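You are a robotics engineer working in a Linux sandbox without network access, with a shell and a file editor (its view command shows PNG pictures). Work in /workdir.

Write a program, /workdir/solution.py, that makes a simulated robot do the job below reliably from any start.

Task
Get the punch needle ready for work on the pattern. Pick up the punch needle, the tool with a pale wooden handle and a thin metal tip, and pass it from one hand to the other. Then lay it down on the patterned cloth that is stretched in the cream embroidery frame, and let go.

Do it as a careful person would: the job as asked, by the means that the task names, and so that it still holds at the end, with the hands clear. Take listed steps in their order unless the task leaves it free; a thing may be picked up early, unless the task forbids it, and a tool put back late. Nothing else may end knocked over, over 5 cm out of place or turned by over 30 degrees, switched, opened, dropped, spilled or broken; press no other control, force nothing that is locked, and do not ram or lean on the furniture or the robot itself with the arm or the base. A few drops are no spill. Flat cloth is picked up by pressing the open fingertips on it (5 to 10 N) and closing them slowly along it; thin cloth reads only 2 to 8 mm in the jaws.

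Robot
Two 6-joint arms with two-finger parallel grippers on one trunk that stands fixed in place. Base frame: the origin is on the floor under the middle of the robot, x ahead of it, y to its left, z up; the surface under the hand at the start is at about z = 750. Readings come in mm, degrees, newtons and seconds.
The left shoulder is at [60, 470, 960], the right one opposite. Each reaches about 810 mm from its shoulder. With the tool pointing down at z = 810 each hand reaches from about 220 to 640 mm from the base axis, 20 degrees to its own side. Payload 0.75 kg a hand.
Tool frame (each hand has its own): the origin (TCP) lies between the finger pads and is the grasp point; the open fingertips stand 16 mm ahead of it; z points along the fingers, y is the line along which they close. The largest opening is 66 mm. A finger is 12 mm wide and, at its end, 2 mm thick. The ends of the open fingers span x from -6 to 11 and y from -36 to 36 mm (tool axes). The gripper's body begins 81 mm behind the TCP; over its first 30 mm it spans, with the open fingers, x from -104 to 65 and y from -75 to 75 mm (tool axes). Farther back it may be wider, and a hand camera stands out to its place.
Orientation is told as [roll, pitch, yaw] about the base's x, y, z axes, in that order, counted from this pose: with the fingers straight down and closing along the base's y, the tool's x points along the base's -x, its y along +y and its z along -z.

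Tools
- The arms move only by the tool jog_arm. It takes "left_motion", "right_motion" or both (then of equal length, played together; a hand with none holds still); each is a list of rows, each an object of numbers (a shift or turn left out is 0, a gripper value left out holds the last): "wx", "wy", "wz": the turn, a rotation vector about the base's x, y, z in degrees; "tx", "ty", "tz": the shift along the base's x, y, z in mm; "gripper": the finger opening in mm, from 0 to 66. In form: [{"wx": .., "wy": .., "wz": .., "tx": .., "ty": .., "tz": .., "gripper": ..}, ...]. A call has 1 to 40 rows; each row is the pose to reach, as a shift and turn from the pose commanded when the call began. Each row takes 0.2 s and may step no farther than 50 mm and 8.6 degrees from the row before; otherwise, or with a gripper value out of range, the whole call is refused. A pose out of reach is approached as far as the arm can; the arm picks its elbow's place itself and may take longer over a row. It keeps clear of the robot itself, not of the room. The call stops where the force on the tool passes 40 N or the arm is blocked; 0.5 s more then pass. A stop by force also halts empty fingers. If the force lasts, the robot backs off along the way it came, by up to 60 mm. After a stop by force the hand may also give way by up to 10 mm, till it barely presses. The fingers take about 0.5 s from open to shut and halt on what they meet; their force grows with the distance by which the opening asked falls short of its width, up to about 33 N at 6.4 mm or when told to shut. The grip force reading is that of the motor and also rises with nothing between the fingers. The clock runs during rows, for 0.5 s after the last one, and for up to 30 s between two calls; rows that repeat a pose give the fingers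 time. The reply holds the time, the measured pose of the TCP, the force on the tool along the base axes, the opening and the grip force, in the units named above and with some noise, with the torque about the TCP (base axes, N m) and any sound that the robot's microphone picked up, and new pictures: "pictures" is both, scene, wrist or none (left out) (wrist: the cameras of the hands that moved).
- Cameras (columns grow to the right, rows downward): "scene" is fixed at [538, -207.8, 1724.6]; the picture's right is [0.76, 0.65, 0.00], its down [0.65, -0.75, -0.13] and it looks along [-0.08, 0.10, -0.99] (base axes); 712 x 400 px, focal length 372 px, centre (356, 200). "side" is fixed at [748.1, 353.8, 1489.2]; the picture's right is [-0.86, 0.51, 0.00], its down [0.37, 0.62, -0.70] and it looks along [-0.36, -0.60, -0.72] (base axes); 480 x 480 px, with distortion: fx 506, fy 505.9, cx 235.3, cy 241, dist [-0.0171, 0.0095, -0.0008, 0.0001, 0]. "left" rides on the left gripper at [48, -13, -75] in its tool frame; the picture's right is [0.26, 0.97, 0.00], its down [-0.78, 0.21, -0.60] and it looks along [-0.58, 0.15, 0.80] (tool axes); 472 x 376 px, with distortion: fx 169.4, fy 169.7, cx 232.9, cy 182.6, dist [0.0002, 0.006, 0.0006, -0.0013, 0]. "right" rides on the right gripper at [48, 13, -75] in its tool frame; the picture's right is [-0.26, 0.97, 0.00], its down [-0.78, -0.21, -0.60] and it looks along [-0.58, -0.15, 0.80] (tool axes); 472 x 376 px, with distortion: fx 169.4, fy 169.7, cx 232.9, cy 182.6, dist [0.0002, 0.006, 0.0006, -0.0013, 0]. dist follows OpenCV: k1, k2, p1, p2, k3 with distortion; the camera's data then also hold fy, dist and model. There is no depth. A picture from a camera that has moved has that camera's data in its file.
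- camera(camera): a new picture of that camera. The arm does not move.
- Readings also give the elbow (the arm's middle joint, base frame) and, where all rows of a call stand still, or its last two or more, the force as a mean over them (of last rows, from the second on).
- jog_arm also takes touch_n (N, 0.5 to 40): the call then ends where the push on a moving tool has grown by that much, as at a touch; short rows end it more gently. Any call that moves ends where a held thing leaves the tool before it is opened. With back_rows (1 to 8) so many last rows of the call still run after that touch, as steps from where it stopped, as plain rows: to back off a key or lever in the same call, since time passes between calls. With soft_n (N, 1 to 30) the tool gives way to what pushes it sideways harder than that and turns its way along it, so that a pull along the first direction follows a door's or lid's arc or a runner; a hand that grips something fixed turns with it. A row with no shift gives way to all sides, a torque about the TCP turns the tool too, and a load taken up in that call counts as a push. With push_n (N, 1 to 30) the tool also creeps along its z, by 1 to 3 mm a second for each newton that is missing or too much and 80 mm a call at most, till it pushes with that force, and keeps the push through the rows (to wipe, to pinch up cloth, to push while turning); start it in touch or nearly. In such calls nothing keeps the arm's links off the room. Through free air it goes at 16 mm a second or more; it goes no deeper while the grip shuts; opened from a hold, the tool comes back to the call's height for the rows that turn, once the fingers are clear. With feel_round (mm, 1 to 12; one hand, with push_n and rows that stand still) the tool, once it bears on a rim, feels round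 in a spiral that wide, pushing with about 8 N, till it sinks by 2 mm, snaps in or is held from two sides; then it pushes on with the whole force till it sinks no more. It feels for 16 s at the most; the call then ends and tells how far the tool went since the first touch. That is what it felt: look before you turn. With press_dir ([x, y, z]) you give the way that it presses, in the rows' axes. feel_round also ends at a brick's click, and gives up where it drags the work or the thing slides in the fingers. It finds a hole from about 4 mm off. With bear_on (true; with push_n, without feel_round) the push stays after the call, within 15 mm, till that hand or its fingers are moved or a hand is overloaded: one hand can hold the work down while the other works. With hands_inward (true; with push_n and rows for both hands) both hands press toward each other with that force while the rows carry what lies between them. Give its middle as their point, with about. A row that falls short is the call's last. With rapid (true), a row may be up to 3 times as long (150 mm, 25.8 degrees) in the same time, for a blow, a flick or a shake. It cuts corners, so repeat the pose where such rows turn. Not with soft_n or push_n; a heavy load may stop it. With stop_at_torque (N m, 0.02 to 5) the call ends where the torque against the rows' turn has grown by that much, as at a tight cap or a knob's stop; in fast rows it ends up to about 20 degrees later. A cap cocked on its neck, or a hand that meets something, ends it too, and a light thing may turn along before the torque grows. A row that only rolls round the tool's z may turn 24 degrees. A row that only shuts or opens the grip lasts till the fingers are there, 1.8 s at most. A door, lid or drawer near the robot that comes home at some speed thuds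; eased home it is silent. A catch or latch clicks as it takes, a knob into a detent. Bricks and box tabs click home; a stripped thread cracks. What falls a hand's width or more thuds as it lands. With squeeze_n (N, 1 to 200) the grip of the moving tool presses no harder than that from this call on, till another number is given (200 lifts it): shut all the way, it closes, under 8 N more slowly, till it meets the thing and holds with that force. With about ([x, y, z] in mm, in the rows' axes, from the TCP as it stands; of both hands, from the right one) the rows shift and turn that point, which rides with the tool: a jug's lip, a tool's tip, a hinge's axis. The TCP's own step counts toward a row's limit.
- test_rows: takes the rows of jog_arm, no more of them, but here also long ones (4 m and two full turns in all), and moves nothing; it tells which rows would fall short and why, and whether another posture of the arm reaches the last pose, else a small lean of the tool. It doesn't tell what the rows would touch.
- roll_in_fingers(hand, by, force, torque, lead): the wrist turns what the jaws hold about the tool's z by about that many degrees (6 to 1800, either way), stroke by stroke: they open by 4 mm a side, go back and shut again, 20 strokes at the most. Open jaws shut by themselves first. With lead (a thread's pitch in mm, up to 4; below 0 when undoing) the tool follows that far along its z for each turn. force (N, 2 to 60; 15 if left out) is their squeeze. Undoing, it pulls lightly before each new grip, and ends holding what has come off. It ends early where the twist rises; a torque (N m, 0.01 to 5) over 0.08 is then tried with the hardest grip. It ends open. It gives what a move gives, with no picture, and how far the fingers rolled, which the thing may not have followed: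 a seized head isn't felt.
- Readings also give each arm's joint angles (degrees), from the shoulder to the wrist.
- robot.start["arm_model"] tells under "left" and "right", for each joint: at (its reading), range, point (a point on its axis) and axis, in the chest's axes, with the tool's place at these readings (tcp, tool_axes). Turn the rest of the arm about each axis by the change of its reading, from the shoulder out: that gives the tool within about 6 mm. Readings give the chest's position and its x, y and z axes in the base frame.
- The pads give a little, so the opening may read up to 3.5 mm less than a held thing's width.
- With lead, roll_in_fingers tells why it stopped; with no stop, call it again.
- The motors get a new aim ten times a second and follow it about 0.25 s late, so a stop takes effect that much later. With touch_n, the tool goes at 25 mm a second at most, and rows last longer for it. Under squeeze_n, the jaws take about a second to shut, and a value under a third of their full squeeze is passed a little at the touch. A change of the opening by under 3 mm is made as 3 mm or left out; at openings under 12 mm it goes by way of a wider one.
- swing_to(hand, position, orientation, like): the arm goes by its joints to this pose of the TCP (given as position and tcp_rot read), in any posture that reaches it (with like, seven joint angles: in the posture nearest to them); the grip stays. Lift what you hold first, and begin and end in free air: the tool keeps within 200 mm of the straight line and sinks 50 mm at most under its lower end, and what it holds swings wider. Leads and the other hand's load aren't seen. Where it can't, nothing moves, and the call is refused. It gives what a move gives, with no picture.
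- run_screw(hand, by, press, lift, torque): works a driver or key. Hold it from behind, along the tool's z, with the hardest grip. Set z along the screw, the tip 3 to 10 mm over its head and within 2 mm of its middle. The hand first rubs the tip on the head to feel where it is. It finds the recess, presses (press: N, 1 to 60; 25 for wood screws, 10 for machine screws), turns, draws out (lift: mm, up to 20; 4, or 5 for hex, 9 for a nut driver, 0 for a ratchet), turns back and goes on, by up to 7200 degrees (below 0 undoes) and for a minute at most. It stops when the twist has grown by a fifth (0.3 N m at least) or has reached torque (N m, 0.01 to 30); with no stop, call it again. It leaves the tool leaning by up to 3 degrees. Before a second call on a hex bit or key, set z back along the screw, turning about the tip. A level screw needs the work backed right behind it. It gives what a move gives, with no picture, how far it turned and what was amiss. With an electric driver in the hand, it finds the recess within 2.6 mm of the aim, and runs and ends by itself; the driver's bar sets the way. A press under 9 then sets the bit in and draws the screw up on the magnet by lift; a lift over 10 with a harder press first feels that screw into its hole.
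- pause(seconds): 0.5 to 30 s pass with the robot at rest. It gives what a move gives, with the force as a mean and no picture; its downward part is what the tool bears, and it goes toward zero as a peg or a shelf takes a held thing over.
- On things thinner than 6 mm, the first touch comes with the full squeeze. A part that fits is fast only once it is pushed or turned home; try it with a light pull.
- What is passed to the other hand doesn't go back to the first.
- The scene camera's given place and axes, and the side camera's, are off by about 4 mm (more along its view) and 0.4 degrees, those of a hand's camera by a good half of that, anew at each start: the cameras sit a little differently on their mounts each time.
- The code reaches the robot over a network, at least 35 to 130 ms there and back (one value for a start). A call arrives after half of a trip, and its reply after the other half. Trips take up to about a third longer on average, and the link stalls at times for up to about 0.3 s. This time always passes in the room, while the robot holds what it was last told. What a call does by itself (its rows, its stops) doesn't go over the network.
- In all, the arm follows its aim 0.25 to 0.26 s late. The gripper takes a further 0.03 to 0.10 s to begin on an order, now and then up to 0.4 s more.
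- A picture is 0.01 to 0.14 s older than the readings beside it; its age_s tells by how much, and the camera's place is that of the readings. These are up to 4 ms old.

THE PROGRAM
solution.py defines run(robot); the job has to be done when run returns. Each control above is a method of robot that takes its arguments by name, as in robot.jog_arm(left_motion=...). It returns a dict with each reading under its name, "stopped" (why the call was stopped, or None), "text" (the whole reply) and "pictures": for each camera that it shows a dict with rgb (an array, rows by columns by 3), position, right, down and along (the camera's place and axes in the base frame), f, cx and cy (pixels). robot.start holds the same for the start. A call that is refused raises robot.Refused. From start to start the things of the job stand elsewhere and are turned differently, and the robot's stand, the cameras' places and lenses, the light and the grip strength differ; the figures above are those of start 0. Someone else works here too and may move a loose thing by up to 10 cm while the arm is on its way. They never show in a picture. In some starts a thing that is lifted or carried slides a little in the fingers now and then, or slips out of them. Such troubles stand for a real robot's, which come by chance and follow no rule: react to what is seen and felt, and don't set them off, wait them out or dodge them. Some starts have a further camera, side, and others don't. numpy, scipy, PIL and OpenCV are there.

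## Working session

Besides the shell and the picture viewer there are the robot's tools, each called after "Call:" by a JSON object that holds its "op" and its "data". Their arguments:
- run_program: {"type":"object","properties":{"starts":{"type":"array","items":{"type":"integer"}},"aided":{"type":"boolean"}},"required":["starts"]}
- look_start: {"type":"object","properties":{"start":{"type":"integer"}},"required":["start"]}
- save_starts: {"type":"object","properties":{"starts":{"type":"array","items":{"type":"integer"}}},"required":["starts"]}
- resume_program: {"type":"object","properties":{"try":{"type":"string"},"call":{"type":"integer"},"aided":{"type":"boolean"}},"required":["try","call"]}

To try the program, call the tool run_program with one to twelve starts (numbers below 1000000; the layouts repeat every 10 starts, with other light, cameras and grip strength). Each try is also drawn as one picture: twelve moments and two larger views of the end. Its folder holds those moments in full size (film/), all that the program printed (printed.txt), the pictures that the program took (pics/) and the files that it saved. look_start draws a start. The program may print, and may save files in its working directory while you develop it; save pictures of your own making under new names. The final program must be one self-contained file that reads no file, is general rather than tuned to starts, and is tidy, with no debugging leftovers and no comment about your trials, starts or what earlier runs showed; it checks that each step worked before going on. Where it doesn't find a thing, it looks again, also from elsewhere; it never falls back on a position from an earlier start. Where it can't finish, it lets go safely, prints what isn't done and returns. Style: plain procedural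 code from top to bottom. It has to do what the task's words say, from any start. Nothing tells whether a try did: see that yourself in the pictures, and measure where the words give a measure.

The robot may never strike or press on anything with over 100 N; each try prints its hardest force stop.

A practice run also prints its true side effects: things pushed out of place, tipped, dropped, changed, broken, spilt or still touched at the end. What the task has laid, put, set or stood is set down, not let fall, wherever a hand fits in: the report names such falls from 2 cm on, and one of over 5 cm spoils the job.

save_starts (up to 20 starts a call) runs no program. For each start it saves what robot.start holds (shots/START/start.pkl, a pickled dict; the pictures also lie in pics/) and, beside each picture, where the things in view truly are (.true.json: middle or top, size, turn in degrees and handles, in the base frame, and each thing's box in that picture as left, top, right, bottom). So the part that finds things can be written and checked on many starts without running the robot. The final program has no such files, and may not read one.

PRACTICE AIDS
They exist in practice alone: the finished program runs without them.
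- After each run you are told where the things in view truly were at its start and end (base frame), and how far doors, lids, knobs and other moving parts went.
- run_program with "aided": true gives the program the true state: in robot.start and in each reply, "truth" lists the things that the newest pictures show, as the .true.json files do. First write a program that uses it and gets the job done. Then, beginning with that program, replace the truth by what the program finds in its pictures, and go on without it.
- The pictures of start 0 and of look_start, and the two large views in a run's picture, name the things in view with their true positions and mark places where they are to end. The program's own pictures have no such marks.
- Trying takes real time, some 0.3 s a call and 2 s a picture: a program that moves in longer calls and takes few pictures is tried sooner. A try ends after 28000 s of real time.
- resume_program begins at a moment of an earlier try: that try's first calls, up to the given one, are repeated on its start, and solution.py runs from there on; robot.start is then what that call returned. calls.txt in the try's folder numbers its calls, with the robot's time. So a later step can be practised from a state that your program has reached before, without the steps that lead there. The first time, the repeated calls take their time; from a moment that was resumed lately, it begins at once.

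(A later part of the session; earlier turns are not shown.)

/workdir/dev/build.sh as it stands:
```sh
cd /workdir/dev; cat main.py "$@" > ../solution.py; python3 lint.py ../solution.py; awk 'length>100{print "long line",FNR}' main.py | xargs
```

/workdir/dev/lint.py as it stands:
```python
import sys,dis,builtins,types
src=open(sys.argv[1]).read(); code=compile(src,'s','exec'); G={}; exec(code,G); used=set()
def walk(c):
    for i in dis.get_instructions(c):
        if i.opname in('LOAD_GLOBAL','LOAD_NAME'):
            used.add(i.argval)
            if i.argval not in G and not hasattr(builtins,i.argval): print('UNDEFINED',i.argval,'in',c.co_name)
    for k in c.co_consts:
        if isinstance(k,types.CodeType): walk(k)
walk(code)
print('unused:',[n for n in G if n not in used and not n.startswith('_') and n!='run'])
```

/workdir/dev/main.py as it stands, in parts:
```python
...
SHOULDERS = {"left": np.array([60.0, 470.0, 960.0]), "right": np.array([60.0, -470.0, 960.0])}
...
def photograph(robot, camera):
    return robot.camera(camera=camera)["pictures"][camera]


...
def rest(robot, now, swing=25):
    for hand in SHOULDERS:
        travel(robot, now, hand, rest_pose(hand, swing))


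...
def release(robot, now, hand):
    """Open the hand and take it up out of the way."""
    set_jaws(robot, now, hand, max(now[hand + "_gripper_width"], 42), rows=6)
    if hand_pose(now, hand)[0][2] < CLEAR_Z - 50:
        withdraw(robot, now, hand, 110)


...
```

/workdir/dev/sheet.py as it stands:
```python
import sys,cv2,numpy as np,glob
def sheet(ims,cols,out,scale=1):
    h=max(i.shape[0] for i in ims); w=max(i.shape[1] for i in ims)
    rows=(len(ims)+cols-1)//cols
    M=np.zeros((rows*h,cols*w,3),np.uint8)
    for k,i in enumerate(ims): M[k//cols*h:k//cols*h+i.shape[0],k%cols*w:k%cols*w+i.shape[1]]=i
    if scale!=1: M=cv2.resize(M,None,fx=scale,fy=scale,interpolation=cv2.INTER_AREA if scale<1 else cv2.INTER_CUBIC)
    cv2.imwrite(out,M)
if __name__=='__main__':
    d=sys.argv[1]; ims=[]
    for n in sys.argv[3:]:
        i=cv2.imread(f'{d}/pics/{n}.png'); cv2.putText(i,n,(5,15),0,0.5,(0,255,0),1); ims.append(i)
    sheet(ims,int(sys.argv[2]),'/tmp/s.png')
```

```bash
cd /workdir/dev; python3 summ.py 012; python3 summ.py 011; cat common.py; sed -n 20,40p ../runs/011_start211/calls.txt | cut -c1-160
```

```text
start300 t91 F22  M(552,-272) S0.90 l0.73 l0.63 l0.59 low(-5,F6) H(-20,z-0,p25,w17) H(-22,z3,p22,w17) r0.46 r0.53 M(551,-271) H(20,z4,p-1,w11) low(-6,F6) M(552,-272) S0.74 | Done: the needle was p
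start301 t96 F24  M(550,-317) S0.82 l0.79 l0.73 l0.70 low(-6,F5) H(-20,z3,p9,w12) H(-21,z11,p15,w12) r0.47 r0.34 M(549,-320) H(18,z6,p-2,w18) low(-3,F7) M(550,-317) S0.64 | Done: the needle was p
start210 t131 F24  M(556,-266) S0.88 l0.71 l0.63 l0.52 low(-5,F8,764) <<DROP>> S0.91 l0.69 l0.64 l0.54 low(-4,F7,764) H(-19,z0,p24,w16) H(-22,z4,p20,w17) r0.44 r0.48 M(556,-266) H(18,z4,p1,w9) low(-6,F7,819) M(556,-266) S0.72 | l pick_up/ e/move 0.7 The left hand did not  Done: the needle was p
start211 t299 F21  M(547,-318) S0.80 l0.45 l0.41 l0.37 low(-6,F6,764) H(-22,z1,p17,w11) <<DROP>> S0.68 S0.60 S0.51 S0.69 S0.50 S0.05 S0.68 S0.13 S0.23 NOPOSE S0.69 S0.15 S0.21 S0.69 S0.57 S0.15 S0.68 S0.13 S0.15 NOPOSE S0.69 S0.13 S0.17 S0.69 S0.57 S0.10 S0.68 S0.12 S0.16 l0.33 l0.25 STOP[fetch/close_in t168.3: : the force on the tool passed its] S0.88 S0.56 S0.50 S0.88 S0.52 S0.38 S0.88 S0.15 S0.15 l0.49 l0.32 STOP[fetch/close_in t218.6: : the force on the tool passed its] S0.90 S0.69 S0.47 S0.91 S0.66 S0.36 S0.91 S0.18 S0.14 NOPOSE S0.90 S0.17 S0.20 S0.91 S0.81 S0.25 S0.90 S0.17 S0.18 | l take_ove e/move 0.6 The needle did not get The left hand did not  The left hand did not  The left hand did not  The left hand did not  The left hand did not  Not done: the needle w
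start212 t255 F34  M(558,-321) S0.80 l0.82 l0.73 l0.68 low(1,F11,764) H(-18,z5,p2,w11) H(-18,z10,p-4,w11) r0.41 <<DROP>> r-0.14 S0.45 S0.21 S0.54 S0.45 S0.21 S0.71 l0.36 l0.30 l0.38 low(FAIL 12,F6,764) S0.52 S0.20 S0.48 S0.54 S0.23 S0.41 S0.56 S0.24 S0.92 l0.65 l0.55 l0.48 low(10,F16,764) STOP[fetch/pick_up/set_jaws t189.7: : the force on the tool passed its] H(-16,z13,p-4,w12) H(-13,z21,p-14,w12) r0.40 r0.48 M(567,-347) H(19,z2,p10,w17) low(-5,F7,820) M(567,-347) S0.33 S0.71 | l take_ove e/move 0 The needle did not get The left hand did not  Done: the needle was p
start213 t205 F34  M(507,-274) S0.86 l0.79 l0.72 l0.60 low(-4,F8,764) H(-17,z3,p-4,w10) H(-16,z6,p-4,w10) r0.51 r0.53 <<DROP>> M(504,-273) S0.62 S0.21 S0.25 S0.62 S0.23 S0.18 S0.64 S0.20 S0.62 r0.47 r0.34 S0.57 S0.20 S0.45 S0.62 S0.22 S0.10 S0.64 S0.21 S0.62 r0.57 r0.45 r0.36 low(6,F13,761) H(-20,z11,p9,w12) M(504,-273) H(-20,z13,p7,w12) low(-3,F7,821) M(504,-273) S0.71 | r pass_ove thdraw 0 The right hand did not Done: the needle was p
start214 t111 F25  M(561,-272) S0.75 l0.88 l0.86 l0.83 low(-7,F8,764) H(-21,z1,p0,w15) H(-22,z5,p1,w15) r0.54 r0.53 <<DROP>> M(561,-272) H(18,z4,p0,w0) M(561,-272) S0.06 S0.00 S0.06 S0.07 S0.01 S0.06 S0.16 S0.00 S0.29 | r lay_on_p travel 0.35 Not done: the needle w
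start215 t132 F25  M(555,-312) S0.88 l0.83 l0.81 l0.76 low(-6,F8,764) H(-21,z2,p6,w16) H(-20,z4,p8,w16) r0.50 r0.51 <<DROP>> M(555,-312) S0.73 r0.65 r0.68 r0.65 low(-8,F5,784) H(-16,z1,p26,w17) M(555,-312) H(-16,z-0,p29,w17) low(-4,F15,821) M(555,-311) S0.72 | r pass_ove thdraw 0 Done: the needle was p
start216 t135 F25  M(504,-317) S0.78 l0.80 l0.60 l0.57 low(-3,F10,764) H(-20,z6,p4,w17) H(-20,z6,p4,w17) r0.49 r0.47 <<DROP>> M(504,-317) H(22,z5,p-3,w0) M(504,-317) S0.67 r0.60 r0.56 r0.56 low(-9,F3,820) H(-22,z3,p4,w16) M(504,-315) H(-22,z4,p3,w16) low(-7,F5,821) M(504,-317) S0.72 | r lay_on_p travel 0.7 Done: the needle was p
start217 t112 F20  M(504,-264) S0.96 l0.85 l0.83 l0.78 low(-9,F9,764) H(-23,z3,p-3,w16) H(-22,z9,p-5,w16) r0.51 r0.51 <<DROP>> S0.20 S0.13 S0.26 S0.23 S0.13 S0.09 S0.14 S0.13 S0.18 | l take_ove t_jaws 0 The needle did not get Not done: the needle w
start218 t250 F27  M(606,-272) S0.88 l0.73 l0.65 l0.56 low(2,F11,764) H(-21,z7,p21,w19) H(-18,z7,p30,w19) r0.53 <<DROP>> r-0.16 S0.30 S0.09 S0.10 S0.29 S0.10 S0.56 S0.30 S0.08 S0.52 l0.33 l0.33 S0.34 S0.31 S0.53 S0.60 S0.30 S0.73 S0.58 S0.32 S0.69 l0.38 l0.39 l0.22 low(2,F8,764) H(-24,z8,p30,w17) H(-25,z12,p39,w17) r0.48 r0.45 M(613,-279) H(17,z6,p3,w12) low(-5,F6,821) M(612,-279) S0.63 | l take_ove e/move 0 The needle did not get The left hand did not  Done: the needle was p
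start219 t150 F22  M(561,-267) S0.88 l0.75 l0.66 l0.61 low(-3,F7,764) H(-21,z3,p22,w16) H(-21,z6,p20,w16) r0.43 r0.59 M(561,-263) H(21,z4,p-9,w12) <<DROP>> low(6,F14,816) M(561,-266) S0.78 r0.72 r0.73 r0.75 low(-6,F12,822) H(-21,z1,p0,w10) M(561,-266) H(-20,z1,p0,w10) low(-4,F7,821) M(561,-267) S0.74 | r set_down /lower 0 Done: the needle was p
import pickle,json,numpy as np,cv2,glob,os
def load(i):
    s=pickle.load(open(f'/workdir/shots/{i}/start.pkl','rb'))
    T={}
    for f in glob.glob(f'/workdir/shots/{i}/pics/*.true.json'):
        for t in json.load(open(f))['things']: T[t['name']]=t
    return s,T
def project(p,P):
    d=np.asarray(P,float)-np.asarray(p['position'])
    z=d@np.asarray(p['along']); x=d@np.asarray(p['right'])/z; y=d@np.asarray(p['down'])/z
    if p.get('dist') is not None:
        k1,k2,p1,p2,k3=p['dist'][:5]; r=x*x+y*y; g=1+k1*r+k2*r*r+k3*r**3
        x,y=x*g+2*p1*x*y+p2*(r+2*x*x), y*g+p1*(r+2*y*y)+2*p2*x*y
    return np.stack([p['cx']+p['f']*x,p['cy']+p.get('fy',p['f'])*y],-1)
def warp(p,P):
    uv=project(p,P).astype(np.float32)
    return cv2.remap(p['rgb'],uv[...,0]-0.5,uv[...,1]-0.5,cv2.INTER_CUBIC)
from scipy.spatial.transform import Rotation as Rot
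np.set_printoptions(precision=1,suppress=True,linewidth=200)
DOWN=np.diag([-1.,1,-1])
def log(d): return pickle.load(open(f'/workdir/runs/{d}/log.pkl','rb'))
def pose(r,h): return np.array(r[h+'_position'],float), Rot.from_euler('xyz', r[h+'_tcp_rot'], degrees=True).as_matrix() @ DOWN
def thing(r,name='punch needle'):
    for t in r.get('truth') or []:
        if t['name']==name: return t
def true_needle(r):
    n=thing(r)
    if n is None: return None,None
    a=np.radians(n['yaw']); return np.array(n['centre']),np.array([np.cos(a),np.sin(a),0])
def overlay(V,p,pose,col=(0,255,0),im=None,z=2):
    if im is None: im=cv2.resize(p['rgb'][...,::-1],None,fx=z,fy=z,interpolation=cv2.INTER_CUBIC)
    eye=np.asarray(p['position'],float); pts,_=V.handle_outline(*pose,eye)
    P=pose[0]+pts@np.stack([pose[1],V.unit(np.cross(pose[1],eye-pose[0]))])
    for q in project(p,P): cv2.circle(im,(int(q[0]*z),int(q[1]*z)),1,col,-1)
    return im
20 31.6 s jog_arm
21 31.6 s camera
22 36.6 s jog_arm
23 38.4 s jog_arm
24 40.0 s jog_arm
25 42.1 s jog_arm
26 43.5 s jog_arm
27 46.3 s jog_arm
28 49.0 s jog_arm
29 49.1 s camera
30 51.0 s camera
31 54.3 s camera
32 61.9 s jog_arm
33 63.3 s jog_arm
34 63.3 s camera
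35 65.6 s camera
36 69.6 s camera
37 73.8 s jog_arm
38 76.0 s jog_arm
39 76.0 s camera
40 78.5 s camera
```

View /workdir/runs/012_start300/film.png

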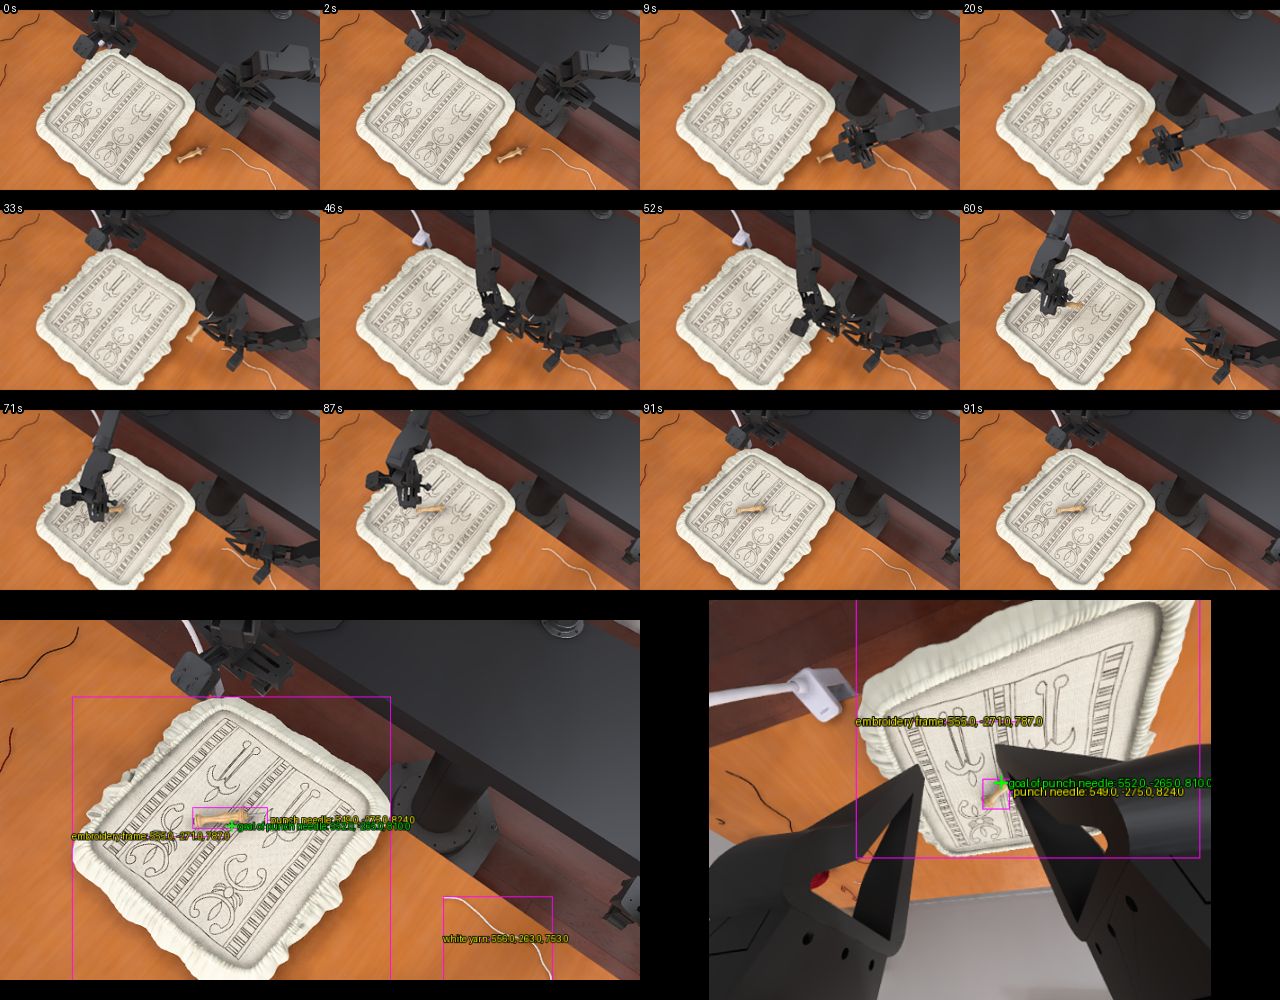

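```bash
cd /workdir/dev; cat > inj_resume.py <<'E'

# ---- development: resume with the needle lying somewhere ----
def _prepare(r):
    now = dict(r.start)
    now['pictures'] = {c: photograph(r, c) for c in ('scene', 'side')}
    for h in SHOULDERS: release(r, now, h)
    rest(r, now)
    now['pictures'] = {c: photograph(r, c) for c in ('scene', 'side')}
    r.start = now
E
sh build.sh recorder.py inj_resume.py
```

```text
unused: []
long line 516 long line 520 long line 523 long line 532 long line 533 long line 544 long line 620 long line 636 long line 683 long line 694
```

Call:
{"op": "resume_program", "data": {"try": "011_start212", "call": 37, "aided": true}}

```text
start 212: the program ran to its end; ended at 275 s after 115 calls; force stops 2, the hardest at 40 N; side effects: none; picture: runs/013_start212/film.png
truly, at the start (base frame, mm): punch needle middle [552.0, 162.0, 764.0], turned 34.0 degrees; stretched cloth top [553.0, -314.0, 810.0], turned -90.0 degrees; embroidery frame middle [555.0, -320.0, 787.0], turned -90.0 degrees; white yarn middle [556.0, 213.0, 753.0]; pen pot middle [440.0, 425.0, 799.0], turned -90.0 degrees
truly, at the end (base frame, mm): punch needle middle [555.0, -325.0, 824.0], turned 9.0 degrees; stretched cloth top [553.0, -315.0, 810.0], turned -90.0 degrees; pen pot middle [440.0, 425.0, 799.0], turned -90.0 degrees; embroidery frame middle [556.0, -321.0, 787.0], turned -90.0 degrees; dial middle [580.0, 425.0, 798.0], turned to 0.0 degrees (shut 0.0, open 355.0); white yarn middle [556.0, 213.0, 753.0]; kitchen timer middle [580.0, 425.0, 767.0], turned -70.0 degrees; yarn skein middle [755.0, 205.0, 798.0], turned -90.0 degrees
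truly, parts that move: dial turns from 0 (shut) to 355 (open) degrees: 0 at the start, 0 to 0 on the way, 0 at the end
A move was stopped in row 11 (left hand): the force on the tool passed its limit at 40 N (the readings are from after the stop); the commanded pose is now the measured one
A move was stopped in row 7 (left hand): the force on the tool passed its limit at 40 N (the readings are from after the stop); the commanded pose is now the measured one
The left hand did not get the needle; looking again.
Done: the needle was passed from hand to hand and lies on the pattern.
```

Call:
{"op": "resume_program", "data": {"try": "011_start218", "call": 35, "aided": true}}

```text
start 218: the program ran to its end; ended at 204 s after 79 calls; force stops 0; side effects: none; picture: runs/014_start218/film.png
truly, at the start (base frame, mm): punch needle middle [544.0, 135.0, 764.0], turned 92.0 degrees; stretched cloth top [603.0, -264.0, 810.0], turned -90.0 degrees; embroidery frame middle [605.0, -270.0, 787.0], turned -90.0 degrees; white yarn middle [606.0, 263.0, 753.0]; pen pot middle [490.0, 475.0, 799.0], turned -90.0 degrees
truly, at the end (base frame, mm): punch needle middle [613.0, -276.0, 824.0], turned -71.0 degrees; stretched cloth top [607.0, -273.0, 810.0], turned -90.0 degrees; pen pot middle [490.0, 475.0, 799.0], turned -90.0 degrees; embroidery frame middle [610.0, -279.0, 787.0], turned -90.0 degrees; white yarn middle [606.0, 263.0, 753.0]; dial middle [630.0, 475.0, 798.0], turned to 0.0 degrees (shut 0.0, open 355.0); kitchen timer middle [630.0, 475.0, 767.0], turned -70.0 degrees
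truly, parts that move: dial turns from 0 (shut) to 355 (open) degrees: 0 at the start, 0 to 0 on the way, 0 at the end
Done: the needle was passed from hand to hand and lies on the pattern.
```

Call:
{"op": "resume_program", "data": {"try": "011_start211", "call": 28, "aided": true}}

```text
start 211: the program ran to its end; ended at 196 s after 79 calls; force stops 0; side effects: none; picture: runs/015_start211/film.png
truly, at the start (base frame, mm): punch needle middle [530.0, 60.0, 764.0], turned -46.0 degrees; stretched cloth top [553.0, -314.0, 810.0], turned -90.0 degrees; embroidery frame middle [555.0, -320.0, 787.0], turned -90.0 degrees; pen pot middle [440.0, 425.0, 799.0], turned -90.0 degrees; dial middle [580.0, 425.0, 798.0], turned to 0.0 degrees (shut 0.0, open 355.0); kitchen timer middle [580.0, 425.0, 767.0], turned -70.0 degrees
truly, at the end (base frame, mm): punch needle middle [547.0, -316.0, 824.0], turned 147.0 degrees; stretched cloth top [552.0, -315.0, 810.0], turned -90.0 degrees; pen pot middle [440.0, 425.0, 799.0], turned -90.0 degrees; embroidery frame middle [555.0, -321.0, 787.0], turned -90.0 degrees; dial middle [580.0, 425.0, 798.0], turned to 0.0 degrees (shut 0.0, open 355.0); white yarn middle [556.0, 213.0, 753.0]; kitchen timer middle [580.0, 425.0, 767.0], turned -70.0 degrees; yarn skein middle [755.0, 205.0, 798.0], turned -90.0 degrees
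truly, parts that move: dial turns from 0 (shut) to 355 (open) degrees: 0 at the start, 0 to 0 on the way, 0 at the end
Done: the needle was passed from hand to hand and lies on the pattern.
```

```bash
cd /workdir/dev; for i in 013 014 015; do python3 summ.py $i; done; cat show.py; python3 show.py 013_start212 | cut -c1-220 | head -70
```

```text
start212 t274 F26  M(555,-324) S0.46 S0.19 S0.67 S0.46 S0.21 S0.48 S0.46 S0.25 S0.85 l0.42 l0.50 l0.48 low(2,F8,764) STOP[fetch/pick_up t138.2: ): the force on the tool passed it] STOP[fetch/pick_up t140.0: : the force on the tool passed its] low(2,F12,764) S0.24 S0.23 S0.56 S0.72 l0.69 l0.65 l0.57 low(-4,F6,761) H(-19,z8,p-10,w12) H(-19,z15,p-18,w11) r0.45 r0.47 M(555,-326) H(18,z2,p7,w18) low(-4,F8,820) M(555,-326) S0.41 | The left hand did not  Done: the needle was p
start218 t204 F33  M(603,-272) S0.29 S0.10 S0.55 S0.29 S0.12 S0.56 S0.30 S0.11 S0.49 l0.32 l0.33 l0.24 low(2,F10,764) H(-25,z10,p19,w16) H(-23,z8,p28,w17) r0.55 r0.47 M(609,-278) H(19,z3,p5,w11) low(-4,F9,822) M(608,-281) S0.64 | Done: the needle was p
start211 t195 F23  M(546,-317) S0.68 S0.55 S0.19 S0.69 S0.56 S0.19 S0.68 S0.13 S0.57 l0.50 l0.48 low(8,F14,764) H(-25,z12,p-6,w16) H(-22,z11,p-10,w16) r0.46 r0.41 M(546,-317) H(20,z4,p-2,w11) low(-5,F6,822) M(545,-319) S0.71 | Done: the needle was p
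from common import *
import sys
L=log(sys.argv[1]); a=int(sys.argv[2]) if len(sys.argv)>2 else 0; b=int(sys.argv[3]) if len(sys.argv)>3 else 9999
call=-1
for n,k,r in L:
    if n!='note': call+=1
    if not a<=call<=b: continue
    if n=='note':
        o=r['out']
        if k=='search_needle': o=max(o+[(0,None)],key=lambda x:x[0])
        if k=='map_workplace': o=o and (o['cloth'],o['side'])
        if k in('see_near','search_needle'): print('      ',k,'%.2f'%o[0],*( (o[1][0],'yaw %.0f pitch %.0f'%(np.degrees(np.arctan2(o[1][1][1],o[1][1][0])),np.degrees(np.arcsin(o[1][1][2])))) if o[1] else ()))
        elif k=='see_in_hand': print('      ',k,*((o[0],np.degrees(np.arcsin(o[1]))) if o else (None,)))
        elif k=='easiest': print('      ',k,o and (o[0].round(),(o[1][:,2]*100).round()))
        else: print('      ',k,o)
        continue
    s=f"{call} {r.get('tag')} "
    if n=='camera': s+=k['camera']
    for h in('left','right'):
        if h+'_motion' in k: s+=f"t{r['time']} {h[0].upper()} {np.array(r[h+'_position']).round().astype(int)} F{np.array(r[h+'_force'])} w{r[h+'_gripper_width']} "
    t=thing(r)
    if t: s+=f" true {(true_needle(r)[0]-15*true_needle(r)[1]).round().astype(int)} {t['yaw']:.0f}"
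    if r.get('stopped'): s+=' STOP '+r['stopped'][:150]
    print(s)
0 None  true [435 -72 764] 30
1 _prepare scene true [435 -72 764] 30
2 _prepare side true [435 -72 764] 30
3 _prepare/release/set_jaws t67.9 L [422 122 892] F[ 9.4 -6.6 -8.5] w42.0  true [435 -72 764] 30
4 _prepare/release/withdraw/settle/move t70.7 L [423 228 926] F[12.9 -3.6 -9.5] w42.0  true [435 -72 764] 30
5 _prepare/release/set_jaws t72.8 R [ 397 -314 1044] F[ 6.3  3.5 -1. ] w51.9  true [435 -72 764] 30
6 _prepare/rest/travel/settle/move t76.8 L [ 396  315 1036] F[-5.1  3.5 -8.1] w42.0  true [435 -72 764] 30
7 _prepare/rest/travel/settle/move t78.1 R [ 396 -315 1032] F[11.2  4.3  6. ] w51.9  true [435 -72 764] 30
8 _prepare scene true [435 -72 764] 30
9 _prepare side true [435 -72 764] 30
10 find_workplace/look_at_frame scene true [435 -72 764] 30
11 find_workplace/look_at_frame side true [435 -72 764] 30
       map_workplace (array([ 555.6, -324.8,  810. ]), array([1., 0., 0.]))
12 travel/settle/move t79.9 R [ 395 -314 1031] F[11.   4.8  4.8] w51.9  true [435 -72 764] 30
13 fetch/find_needle scene true [435 -72 764] 30
       search_needle 0.46 [441.1 -69.2 764.1] yaw 30 pitch 0
14 fetch/find_needle side true [435 -72 764] 30
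       search_needle 0.19 [725.9 465.8 765.9] yaw -7 pitch 0
15 fetch/find_needle left true [435 -72 764] 30
       search_needle 0.67 [400.2 -20.2 760.1] yaw 20 pitch 0
16 fetch/find_needle/rest/travel/settle/move t87.2 L [ 397  314 1030] F[11.9 -4.3  5.2] w42.0  true [435 -72 764] 30
17 fetch/find_needle/rest/travel/settle/move t88.6 R [ 393 -314 1031] F[-7.7 -4.1 -6.5] w51.9  true [435 -72 764] 30
18 fetch/find_needle scene true [435 -72 764] 30
       search_needle 0.46 [441.1 -69.1 764.2] yaw 30 pitch 0
19 fetch/find_needle side true [435 -72 764] 30
       search_needle 0.21 [712.5 468.7 764.5] yaw -3 pitch 0
20 fetch/find_needle left true [435 -72 764] 30
       search_needle 0.48 [398.9 -20.3 759.6] yaw 19 pitch 0
21 fetch/find_needle/rest/travel/settle/move t96.5 L [ 319  209 1029] F[-3.9  5.7 -6.4] w42.0  true [435 -72 764] 30
22 fetch/find_needle/rest/travel/settle/move t98.7 R [ 321 -210 1033] F[ -9.1 -11.1  -5.6] w51.9  true [435 -72 764] 30
23 fetch/find_needle scene true [435 -72 764] 30
       search_needle 0.46 [441.2 -69.  763.5] yaw 30 pitch 0
24 fetch/find_needle side true [435 -72 764] 30
       search_needle 0.25 [717.4 468.  764.7] yaw -5 pitch 0
25 fetch/find_needle left true [435 -72 764] 30
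       search_needle 0.85 [416.9 -41.2 763.1] yaw 21 pitch 0
       easiest (array([399., -46., 767.]), array([ 28., -25., -93.]))
26 fetch/close_in/travel/settle/move t108.6 L [370 -15 867] F[-8.7 15.7  1.2] w51.9  true [435 -72 764] 30
27 fetch/close_in/see_near left true [435 -72 764] 30
       see_near 0.42 [443.4 -69.  755.3] yaw 23 pitch 8
       easiest (array([458., -61., 761.]), array([ 39., -38., -84.]))
28 fetch/close_in/travel/move t113.5 L [391 -21 867] F[-12.6  17.5  -0.1] w51.9  true [435 -72 764] 30
29 fetch/close_in/travel/settle/move t118.5 L [417 -21 835] F[  7.7 -12.7  -1.2] w51.9  true [435 -72 764] 30
30 fetch/close_in/see_near left true [435 -72 764] 30
       see_near 0.50 [438.1 -69.3 756.1] yaw 25 pitch 8
31 fetch/close_in/settle/move t121.2 L [433 -37 821] F[-9.2 15.9  5.1] w32.1  true [435 -72 764] 30
32 fetch/close_in/settle/move t122.6 L [431 -41 808] F[-9.  15.2  4. ] w32.1  true [435 -72 764] 30
33 fetch/close_in/see_near left true [435 -72 764] 30
       see_near 0.48 [437.9 -69.8 757. ] yaw 25 pitch 8
34 fetch/pick_up/lower/move t124.6 L [434 -46 798] F[-11.6  16.1   4.5] w29.1  true [435 -72 764] 30
35 fetch/pick_up/lower/move t126.4 L [441 -50 788] F[-11.9  17.2   4.7] w29.1  true [435 -72 764] 30
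36 fetch/pick_up/lower/move t127.9 L [444 -56 778] F[-14.2  18.3   4.8] w29.1  true [435 -72 764] 30
37 fetch/pick_up/lower/move t129.3 L [446 -54 774] F[-10.9  15.7   6.6] w29.1  true [435 -72 764] 30
38 fetch/pick_up/lower/move t130.6 L [449 -59 771] F[-14.5  20.1   5.1] w29.1  true [435 -72 764] 30
39 fetch/pick_up/lower/move t132.0 L [450 -58 768] F[-11.6  14.7   6.6] w29.1  true [435 -72 764] 30
40 fetch/pick_up/lower/move t133.3 L [452 -61 768] F[-13.7  20.6   8.5] w29.1  true [435 -72 764] 30
       lower True
41 fetch/pick_up/set_jaws t135.3 L [452 -61 765] F[-4.9  5.   6.5] w16.5  true [438 -71 764] 29
42 fetch/pick_up/settle/move t138.2 L [446 -46 801] F[-11.   16.1   0.6] w16.5  true [430 -58 798] 33 STOP stopped in row 11 (left hand): the force on the tool passed its limit at 40 N (the readings are from after the st
43 fetch/pick_up/settle/move t140.0 L [446 -46 802] F[-7.5 10.3  0.3] w16.5  true [430 -59 799] 33 STOP stopped in row 7 (left hand): the force on the tool passed its limit at 40 N (the readings are from after the stop);
44 fetch/let_go_safely/lower/move t141.6 L [447 -47 801] F[-0.1  0.7  5.1] w16.5  true [431 -60 798] 32
45 fetch/let_go_safely/lower/move t143.2 L [447 -46 792] F[-4.9  8.8  2.6] w16.5  true [432 -59 789] 34
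46 fetch/let_go_safely/lower/move t144.7 L [444 -44 780] F[-9.9 13.3  4.9] w16.5  true [429 -57 777] 33
47 fetch/let_go_safely/lower/move t146.1 L [446 -46 777] F[-11.2  16.7   6.5] w16.5  true [430 -59 774] 33
48 fetch/let_go_safely/lower/move t147.4 L [447 -47 776] F[-11.4  17.2   7.6] w16.5  true [431 -60 772] 33
49 fetch/let_go_safely/lower/move t148.8 L [447 -47 774] F[-7.8 12.2  6.4] w16.5  true [431 -60 771] 33
50 fetch/let_go_safely/lower/move t150.2 L [447 -47 772] F[-7.3 11.9  6.7] w16.5  true [431 -60 769] 32
51 fetch/let_go_safely/lower/move t151.5 L [447 -47 770] F[-3.2  5.6  6.1] w16.5  true [431 -60 767] 30
52 fetch/let_go_safely/lower/move t152.9 L [446 -45 767] F[0.1 1.7 7.8] w16.5  true [429 -57 764] 29
53 fetch/let_go_safely/lower/move t154.2 L [446 -46 767] F[-9.2 14.2 10.4] w16.5  true [430 -58 764] 28
```

```bash
cd /workdir/dev; cat looks.py; python3 show.py 012_start301 | cut -c1-200 | sed -n 1,75p
```

```text
from common import *
import main as V, sys
from sheet import sheet
def looks(d):
    L=log(d); out=[]; last=L[0][2]
    for j,(n,k,r) in enumerate(L):
        if n=='jog_arm': last=r
        if n=='note' and k=='mark' and r['out']=='go': out=[]
        if n=='note' and k in('see_near','see_in_hand'):
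            h=r['args'][0]; p=L[j-1][2]['pictures'][h]
            nd=r['out'][1] if k=='see_near' else V.out_of_hand(r['out'],pose(last,h))
            out.append((p,nd,r,last))
    return out
if __name__=='__main__':
    top=[];bot=[]
    for a in sys.argv[1:]:
        d,idx=a.split(':'); K=looks(d)
        for i in idx.split(','):
            p,nd,r,_=K[int(i)]; c=project(p,nd[0]).astype(int); x=int(np.clip(c[0]-70,0,332)); y=int(np.clip(c[1]-115,0,156))
            top.append(overlay(V,p,nd,z=2)[2*y:2*y+440,2*x:2*x+280]); Lr=V.colour_layers(p)
            w=(np.dstack([Lr[...,0]+0.5*(1-Lr[...,1]),Lr[...,0],Lr[...,0]]).clip(0,1)*255).astype(np.uint8)
            bot.append(cv2.resize(w,None,fx=2,fy=2)[2*y:2*y+440,2*x:2*x+280])
    sheet(top+bot,len(top),'/tmp/a.png',min(1,1500/280/len(top)))
0 None 
1 find_workplace/look_at_frame scene
2 find_workplace/look_at_frame side
       map_workplace (array([ 550., -317.,  810.]), array([1., 0., 0.]))
3 travel/settle/move t2.3 R [ 396 -314 1021] F[ 0.2 -0.8 -8.8] w66.0 
4 fetch/find_needle scene
       search_needle 0.82 [511.7  60.2 764.4] yaw -47 pitch 0
       easiest (array([499.,  74., 769.]), array([ 18., -19., -97.]))
5 fetch/close_in/travel/settle/move t6.8 L [478  94 876] F[-5.3  2.5  4. ] w52.0 
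6 fetch/close_in/see_near left
       see_near 0.79 [518.   65.2 774.9] yaw -46 pitch 1
7 fetch/close_in/settle/move t10.0 L [493  91 829] F[-13.7  11.    3.1] w52.0 
8 fetch/close_in/see_near left
       see_near 0.73 [518.3  66.4 772. ] yaw -46 pitch 2
9 fetch/close_in/settle/move t12.4 L [501  84 800] F[-14.2  10.8   3.6] w52.0 
10 fetch/close_in/see_near left
       see_near 0.70 [518.5  66.8 770.2] yaw -46 pitch 3
11 fetch/pick_up/lower/move t14.6 L [503  84 791] F[-12.7  11.2   4.9] w38.0 
12 fetch/pick_up/lower/move t16.1 L [503  83 786] F[-15.7  12.7   3.5] w38.0 
13 fetch/pick_up/lower/move t17.6 L [504  82 784] F[-14.8  13.3   3.9] w38.0 
14 fetch/pick_up/lower/move t19.0 L [506  81 782] F[-6.7  5.4  5.3] w38.0 
15 fetch/pick_up/lower/move t20.5 L [506  83 776] F[-14.5  14.    2.8] w38.0 
16 fetch/pick_up/lower/move t21.9 L [504  82 772] F[-14.3  12.8   4.8] w38.0 
17 fetch/pick_up/lower/move t23.3 L [505  81 770] F[-15.1  14.1   5.4] w38.0 
       lower True
18 fetch/pick_up/set_jaws t25.6 L [506  78 770] F[-14.4  13.2   4.6] w11.5 
19 fetch/pick_up/settle/move t28.2 L [501  83 847] F[-0.1  1.5 -9.6] w11.5 
20 fetch/pick_up/settle/move t30.1 L [506  79 876] F[ 2.7 -3.  -6.4] w11.5 
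21 fetch/pick_up/see_in_hand left
       see_in_hand [-17.4   0.3   6.6] [-80.8   0.8   9.2]
22 pass_over/take_over/travel/settle/move t35.3 L [428  18 898] F[ 6.9 -3.9 -0.5] w11.5 
23 pass_over/take_over/travel/settle/move t36.9 L [418  19 881] F[-11.5   6.4   5.7] w11.5 
24 pass_over/take_over/see_in_hand left
       see_in_hand [-16.9  -1.6  15.9] [-74.9  -2.9  14.8]
25 pass_over/take_over/travel/settle/move t41.3 R [449 -61 941] F[-8.6 -7.2  2.5] w52.0 
26 pass_over/take_over/see_near right
       see_near 0.47 [422.2   8.7 876. ] yaw -7 pitch 1
27 pass_over/take_over/settle/move t45.1 R [440 -29 910] F[-12.1 -11.5   2.4] w52.0 
28 pass_over/take_over/see_near right
       see_near 0.34 [421.4  11.2 875.6] yaw -13 pitch 11
29 pass_over/take_over/settle/move t48.3 R [443   4 882] F[-10.9 -10.9   2.9] w52.0 
30 pass_over/take_over/set_jaws t50.7 R [443   5 882] F[-0.4 -1.6  3.7] w18.5 
31 pass_over/set_jaws t52.8 L [420  20 881] F[-2.3  1.8  2.2] w66.0 
32 pass_over/withdraw/settle/move t55.2 L [411 106 891] F[10.4 -8.2 -8.5] w66.0 
       easiest (array([ 552., -309.,  828.]), array([  2., -24., -97.]))
33 lay_on_pattern/travel/settle/move t60.9 R [ 549 -306  864] F[17.5  9.4 -0.1] w18.5 
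34 lay_on_pattern/look_at_frame scene
35 lay_on_pattern/look_at_frame side
       map_workplace (array([ 549., -320.,  810.]), array([1., 0., 0.]))
36 lay_on_pattern/see_in_hand right
       see_in_hand [20.2  0.7  6.7] [-86.8   2.7  -1.7]
       easiest (array([ 554., -320.,  831.]), array([  -3.,   -1., -100.]))
37 lay_on_pattern/set_down/travel/settle/move t65.9 R [ 554 -322  871] F[20.5  6.9 -0.2] w18.5 
38 lay_on_pattern/set_down/settle/move t67.4 R [ 554 -319  860] F[23.1  7.   0. ] w18.5 
39 lay_on_pattern/set_down/lower/move t69.0 R [ 555 -320  857] F[16.2  4.8 -0.2] w18.5 
40 lay_on_pattern/set_down/lower/move t70.7 R [ 555 -320  856] F[-0.4 -0.1  2.1] w18.5 
41 lay_on_pattern/set_down/lower/move t72.3 R [ 554 -321  848] F[-13.2  -5.1   0.5] w18.5 
42 lay_on_pattern/set_down/lower/move t73.8 R [ 553 -320  843] F[-13.8  -4.6   1.5] w18.5 
43 lay_on_pattern/set_down/lower/move t75.2 R [ 553 -320  839] F[-17.2  -6.2   1.5] w18.5 
44 lay_on_pattern/set_down/lower/move t76.7 R [ 555 -320  837] F[-11.2  -3.8   3.3] w18.5 
45 lay_on_pattern/set_down/lower/move t78.1 R [ 556 -320  835] F[-0.4 -1.1  3.9] w18.5 
46 lay_on_pattern/set_down/lower/move t79.5 R [ 555 -319  832] F[5.8 1.6 4.6] w18.5 
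47 lay_on_pattern/set_down/lower/move t81.0 R [ 554 -320  830] F[-0.8 -0.4  4.3] w18.5 
48 lay_on_pattern/set_down/lower/move t82.4 R [ 554 -320  828] F[4.1 1.4 6.6] w18.5 
       lower True
49 lay_on_pattern/set_down/release/set_jaws t84.9 R [ 553 -319  824] F[-9.8 -3.3  2.1] w42.0 
50 lay_on_pattern/set_down/release/withdraw/settle/move t87.7 R [ 555 -319  911] F[-3.4  0.  -9.3] w42.0 
51 rest/travel/settle/move t91.8 L [ 399  313 1030] F[-0.1  0.6 -7.7] w66.0 
52 rest/travel/settle/move t94.7 R [ 403 -313 1043] F[15.   6.8  3.8] w42.0 
53 rest/travel/settle/move t96.1 R [ 394 -315 1031] F[15.   6.4  5.6] w42.0 
54 look_at_frame scene
55 look_at_frame side
       map_workplace (array([ 550., -317.,  810.]), array([1., 0., 0.]))
56 find_needle scene
       search_needle 0.64 [ 530.7 -334.7  823.4] yaw 16 pitch 0
```

```bash
cd /workdir/dev; python3 looks.py 012_start301:2,3,4,5,6,7
```

```text
(no output)
```

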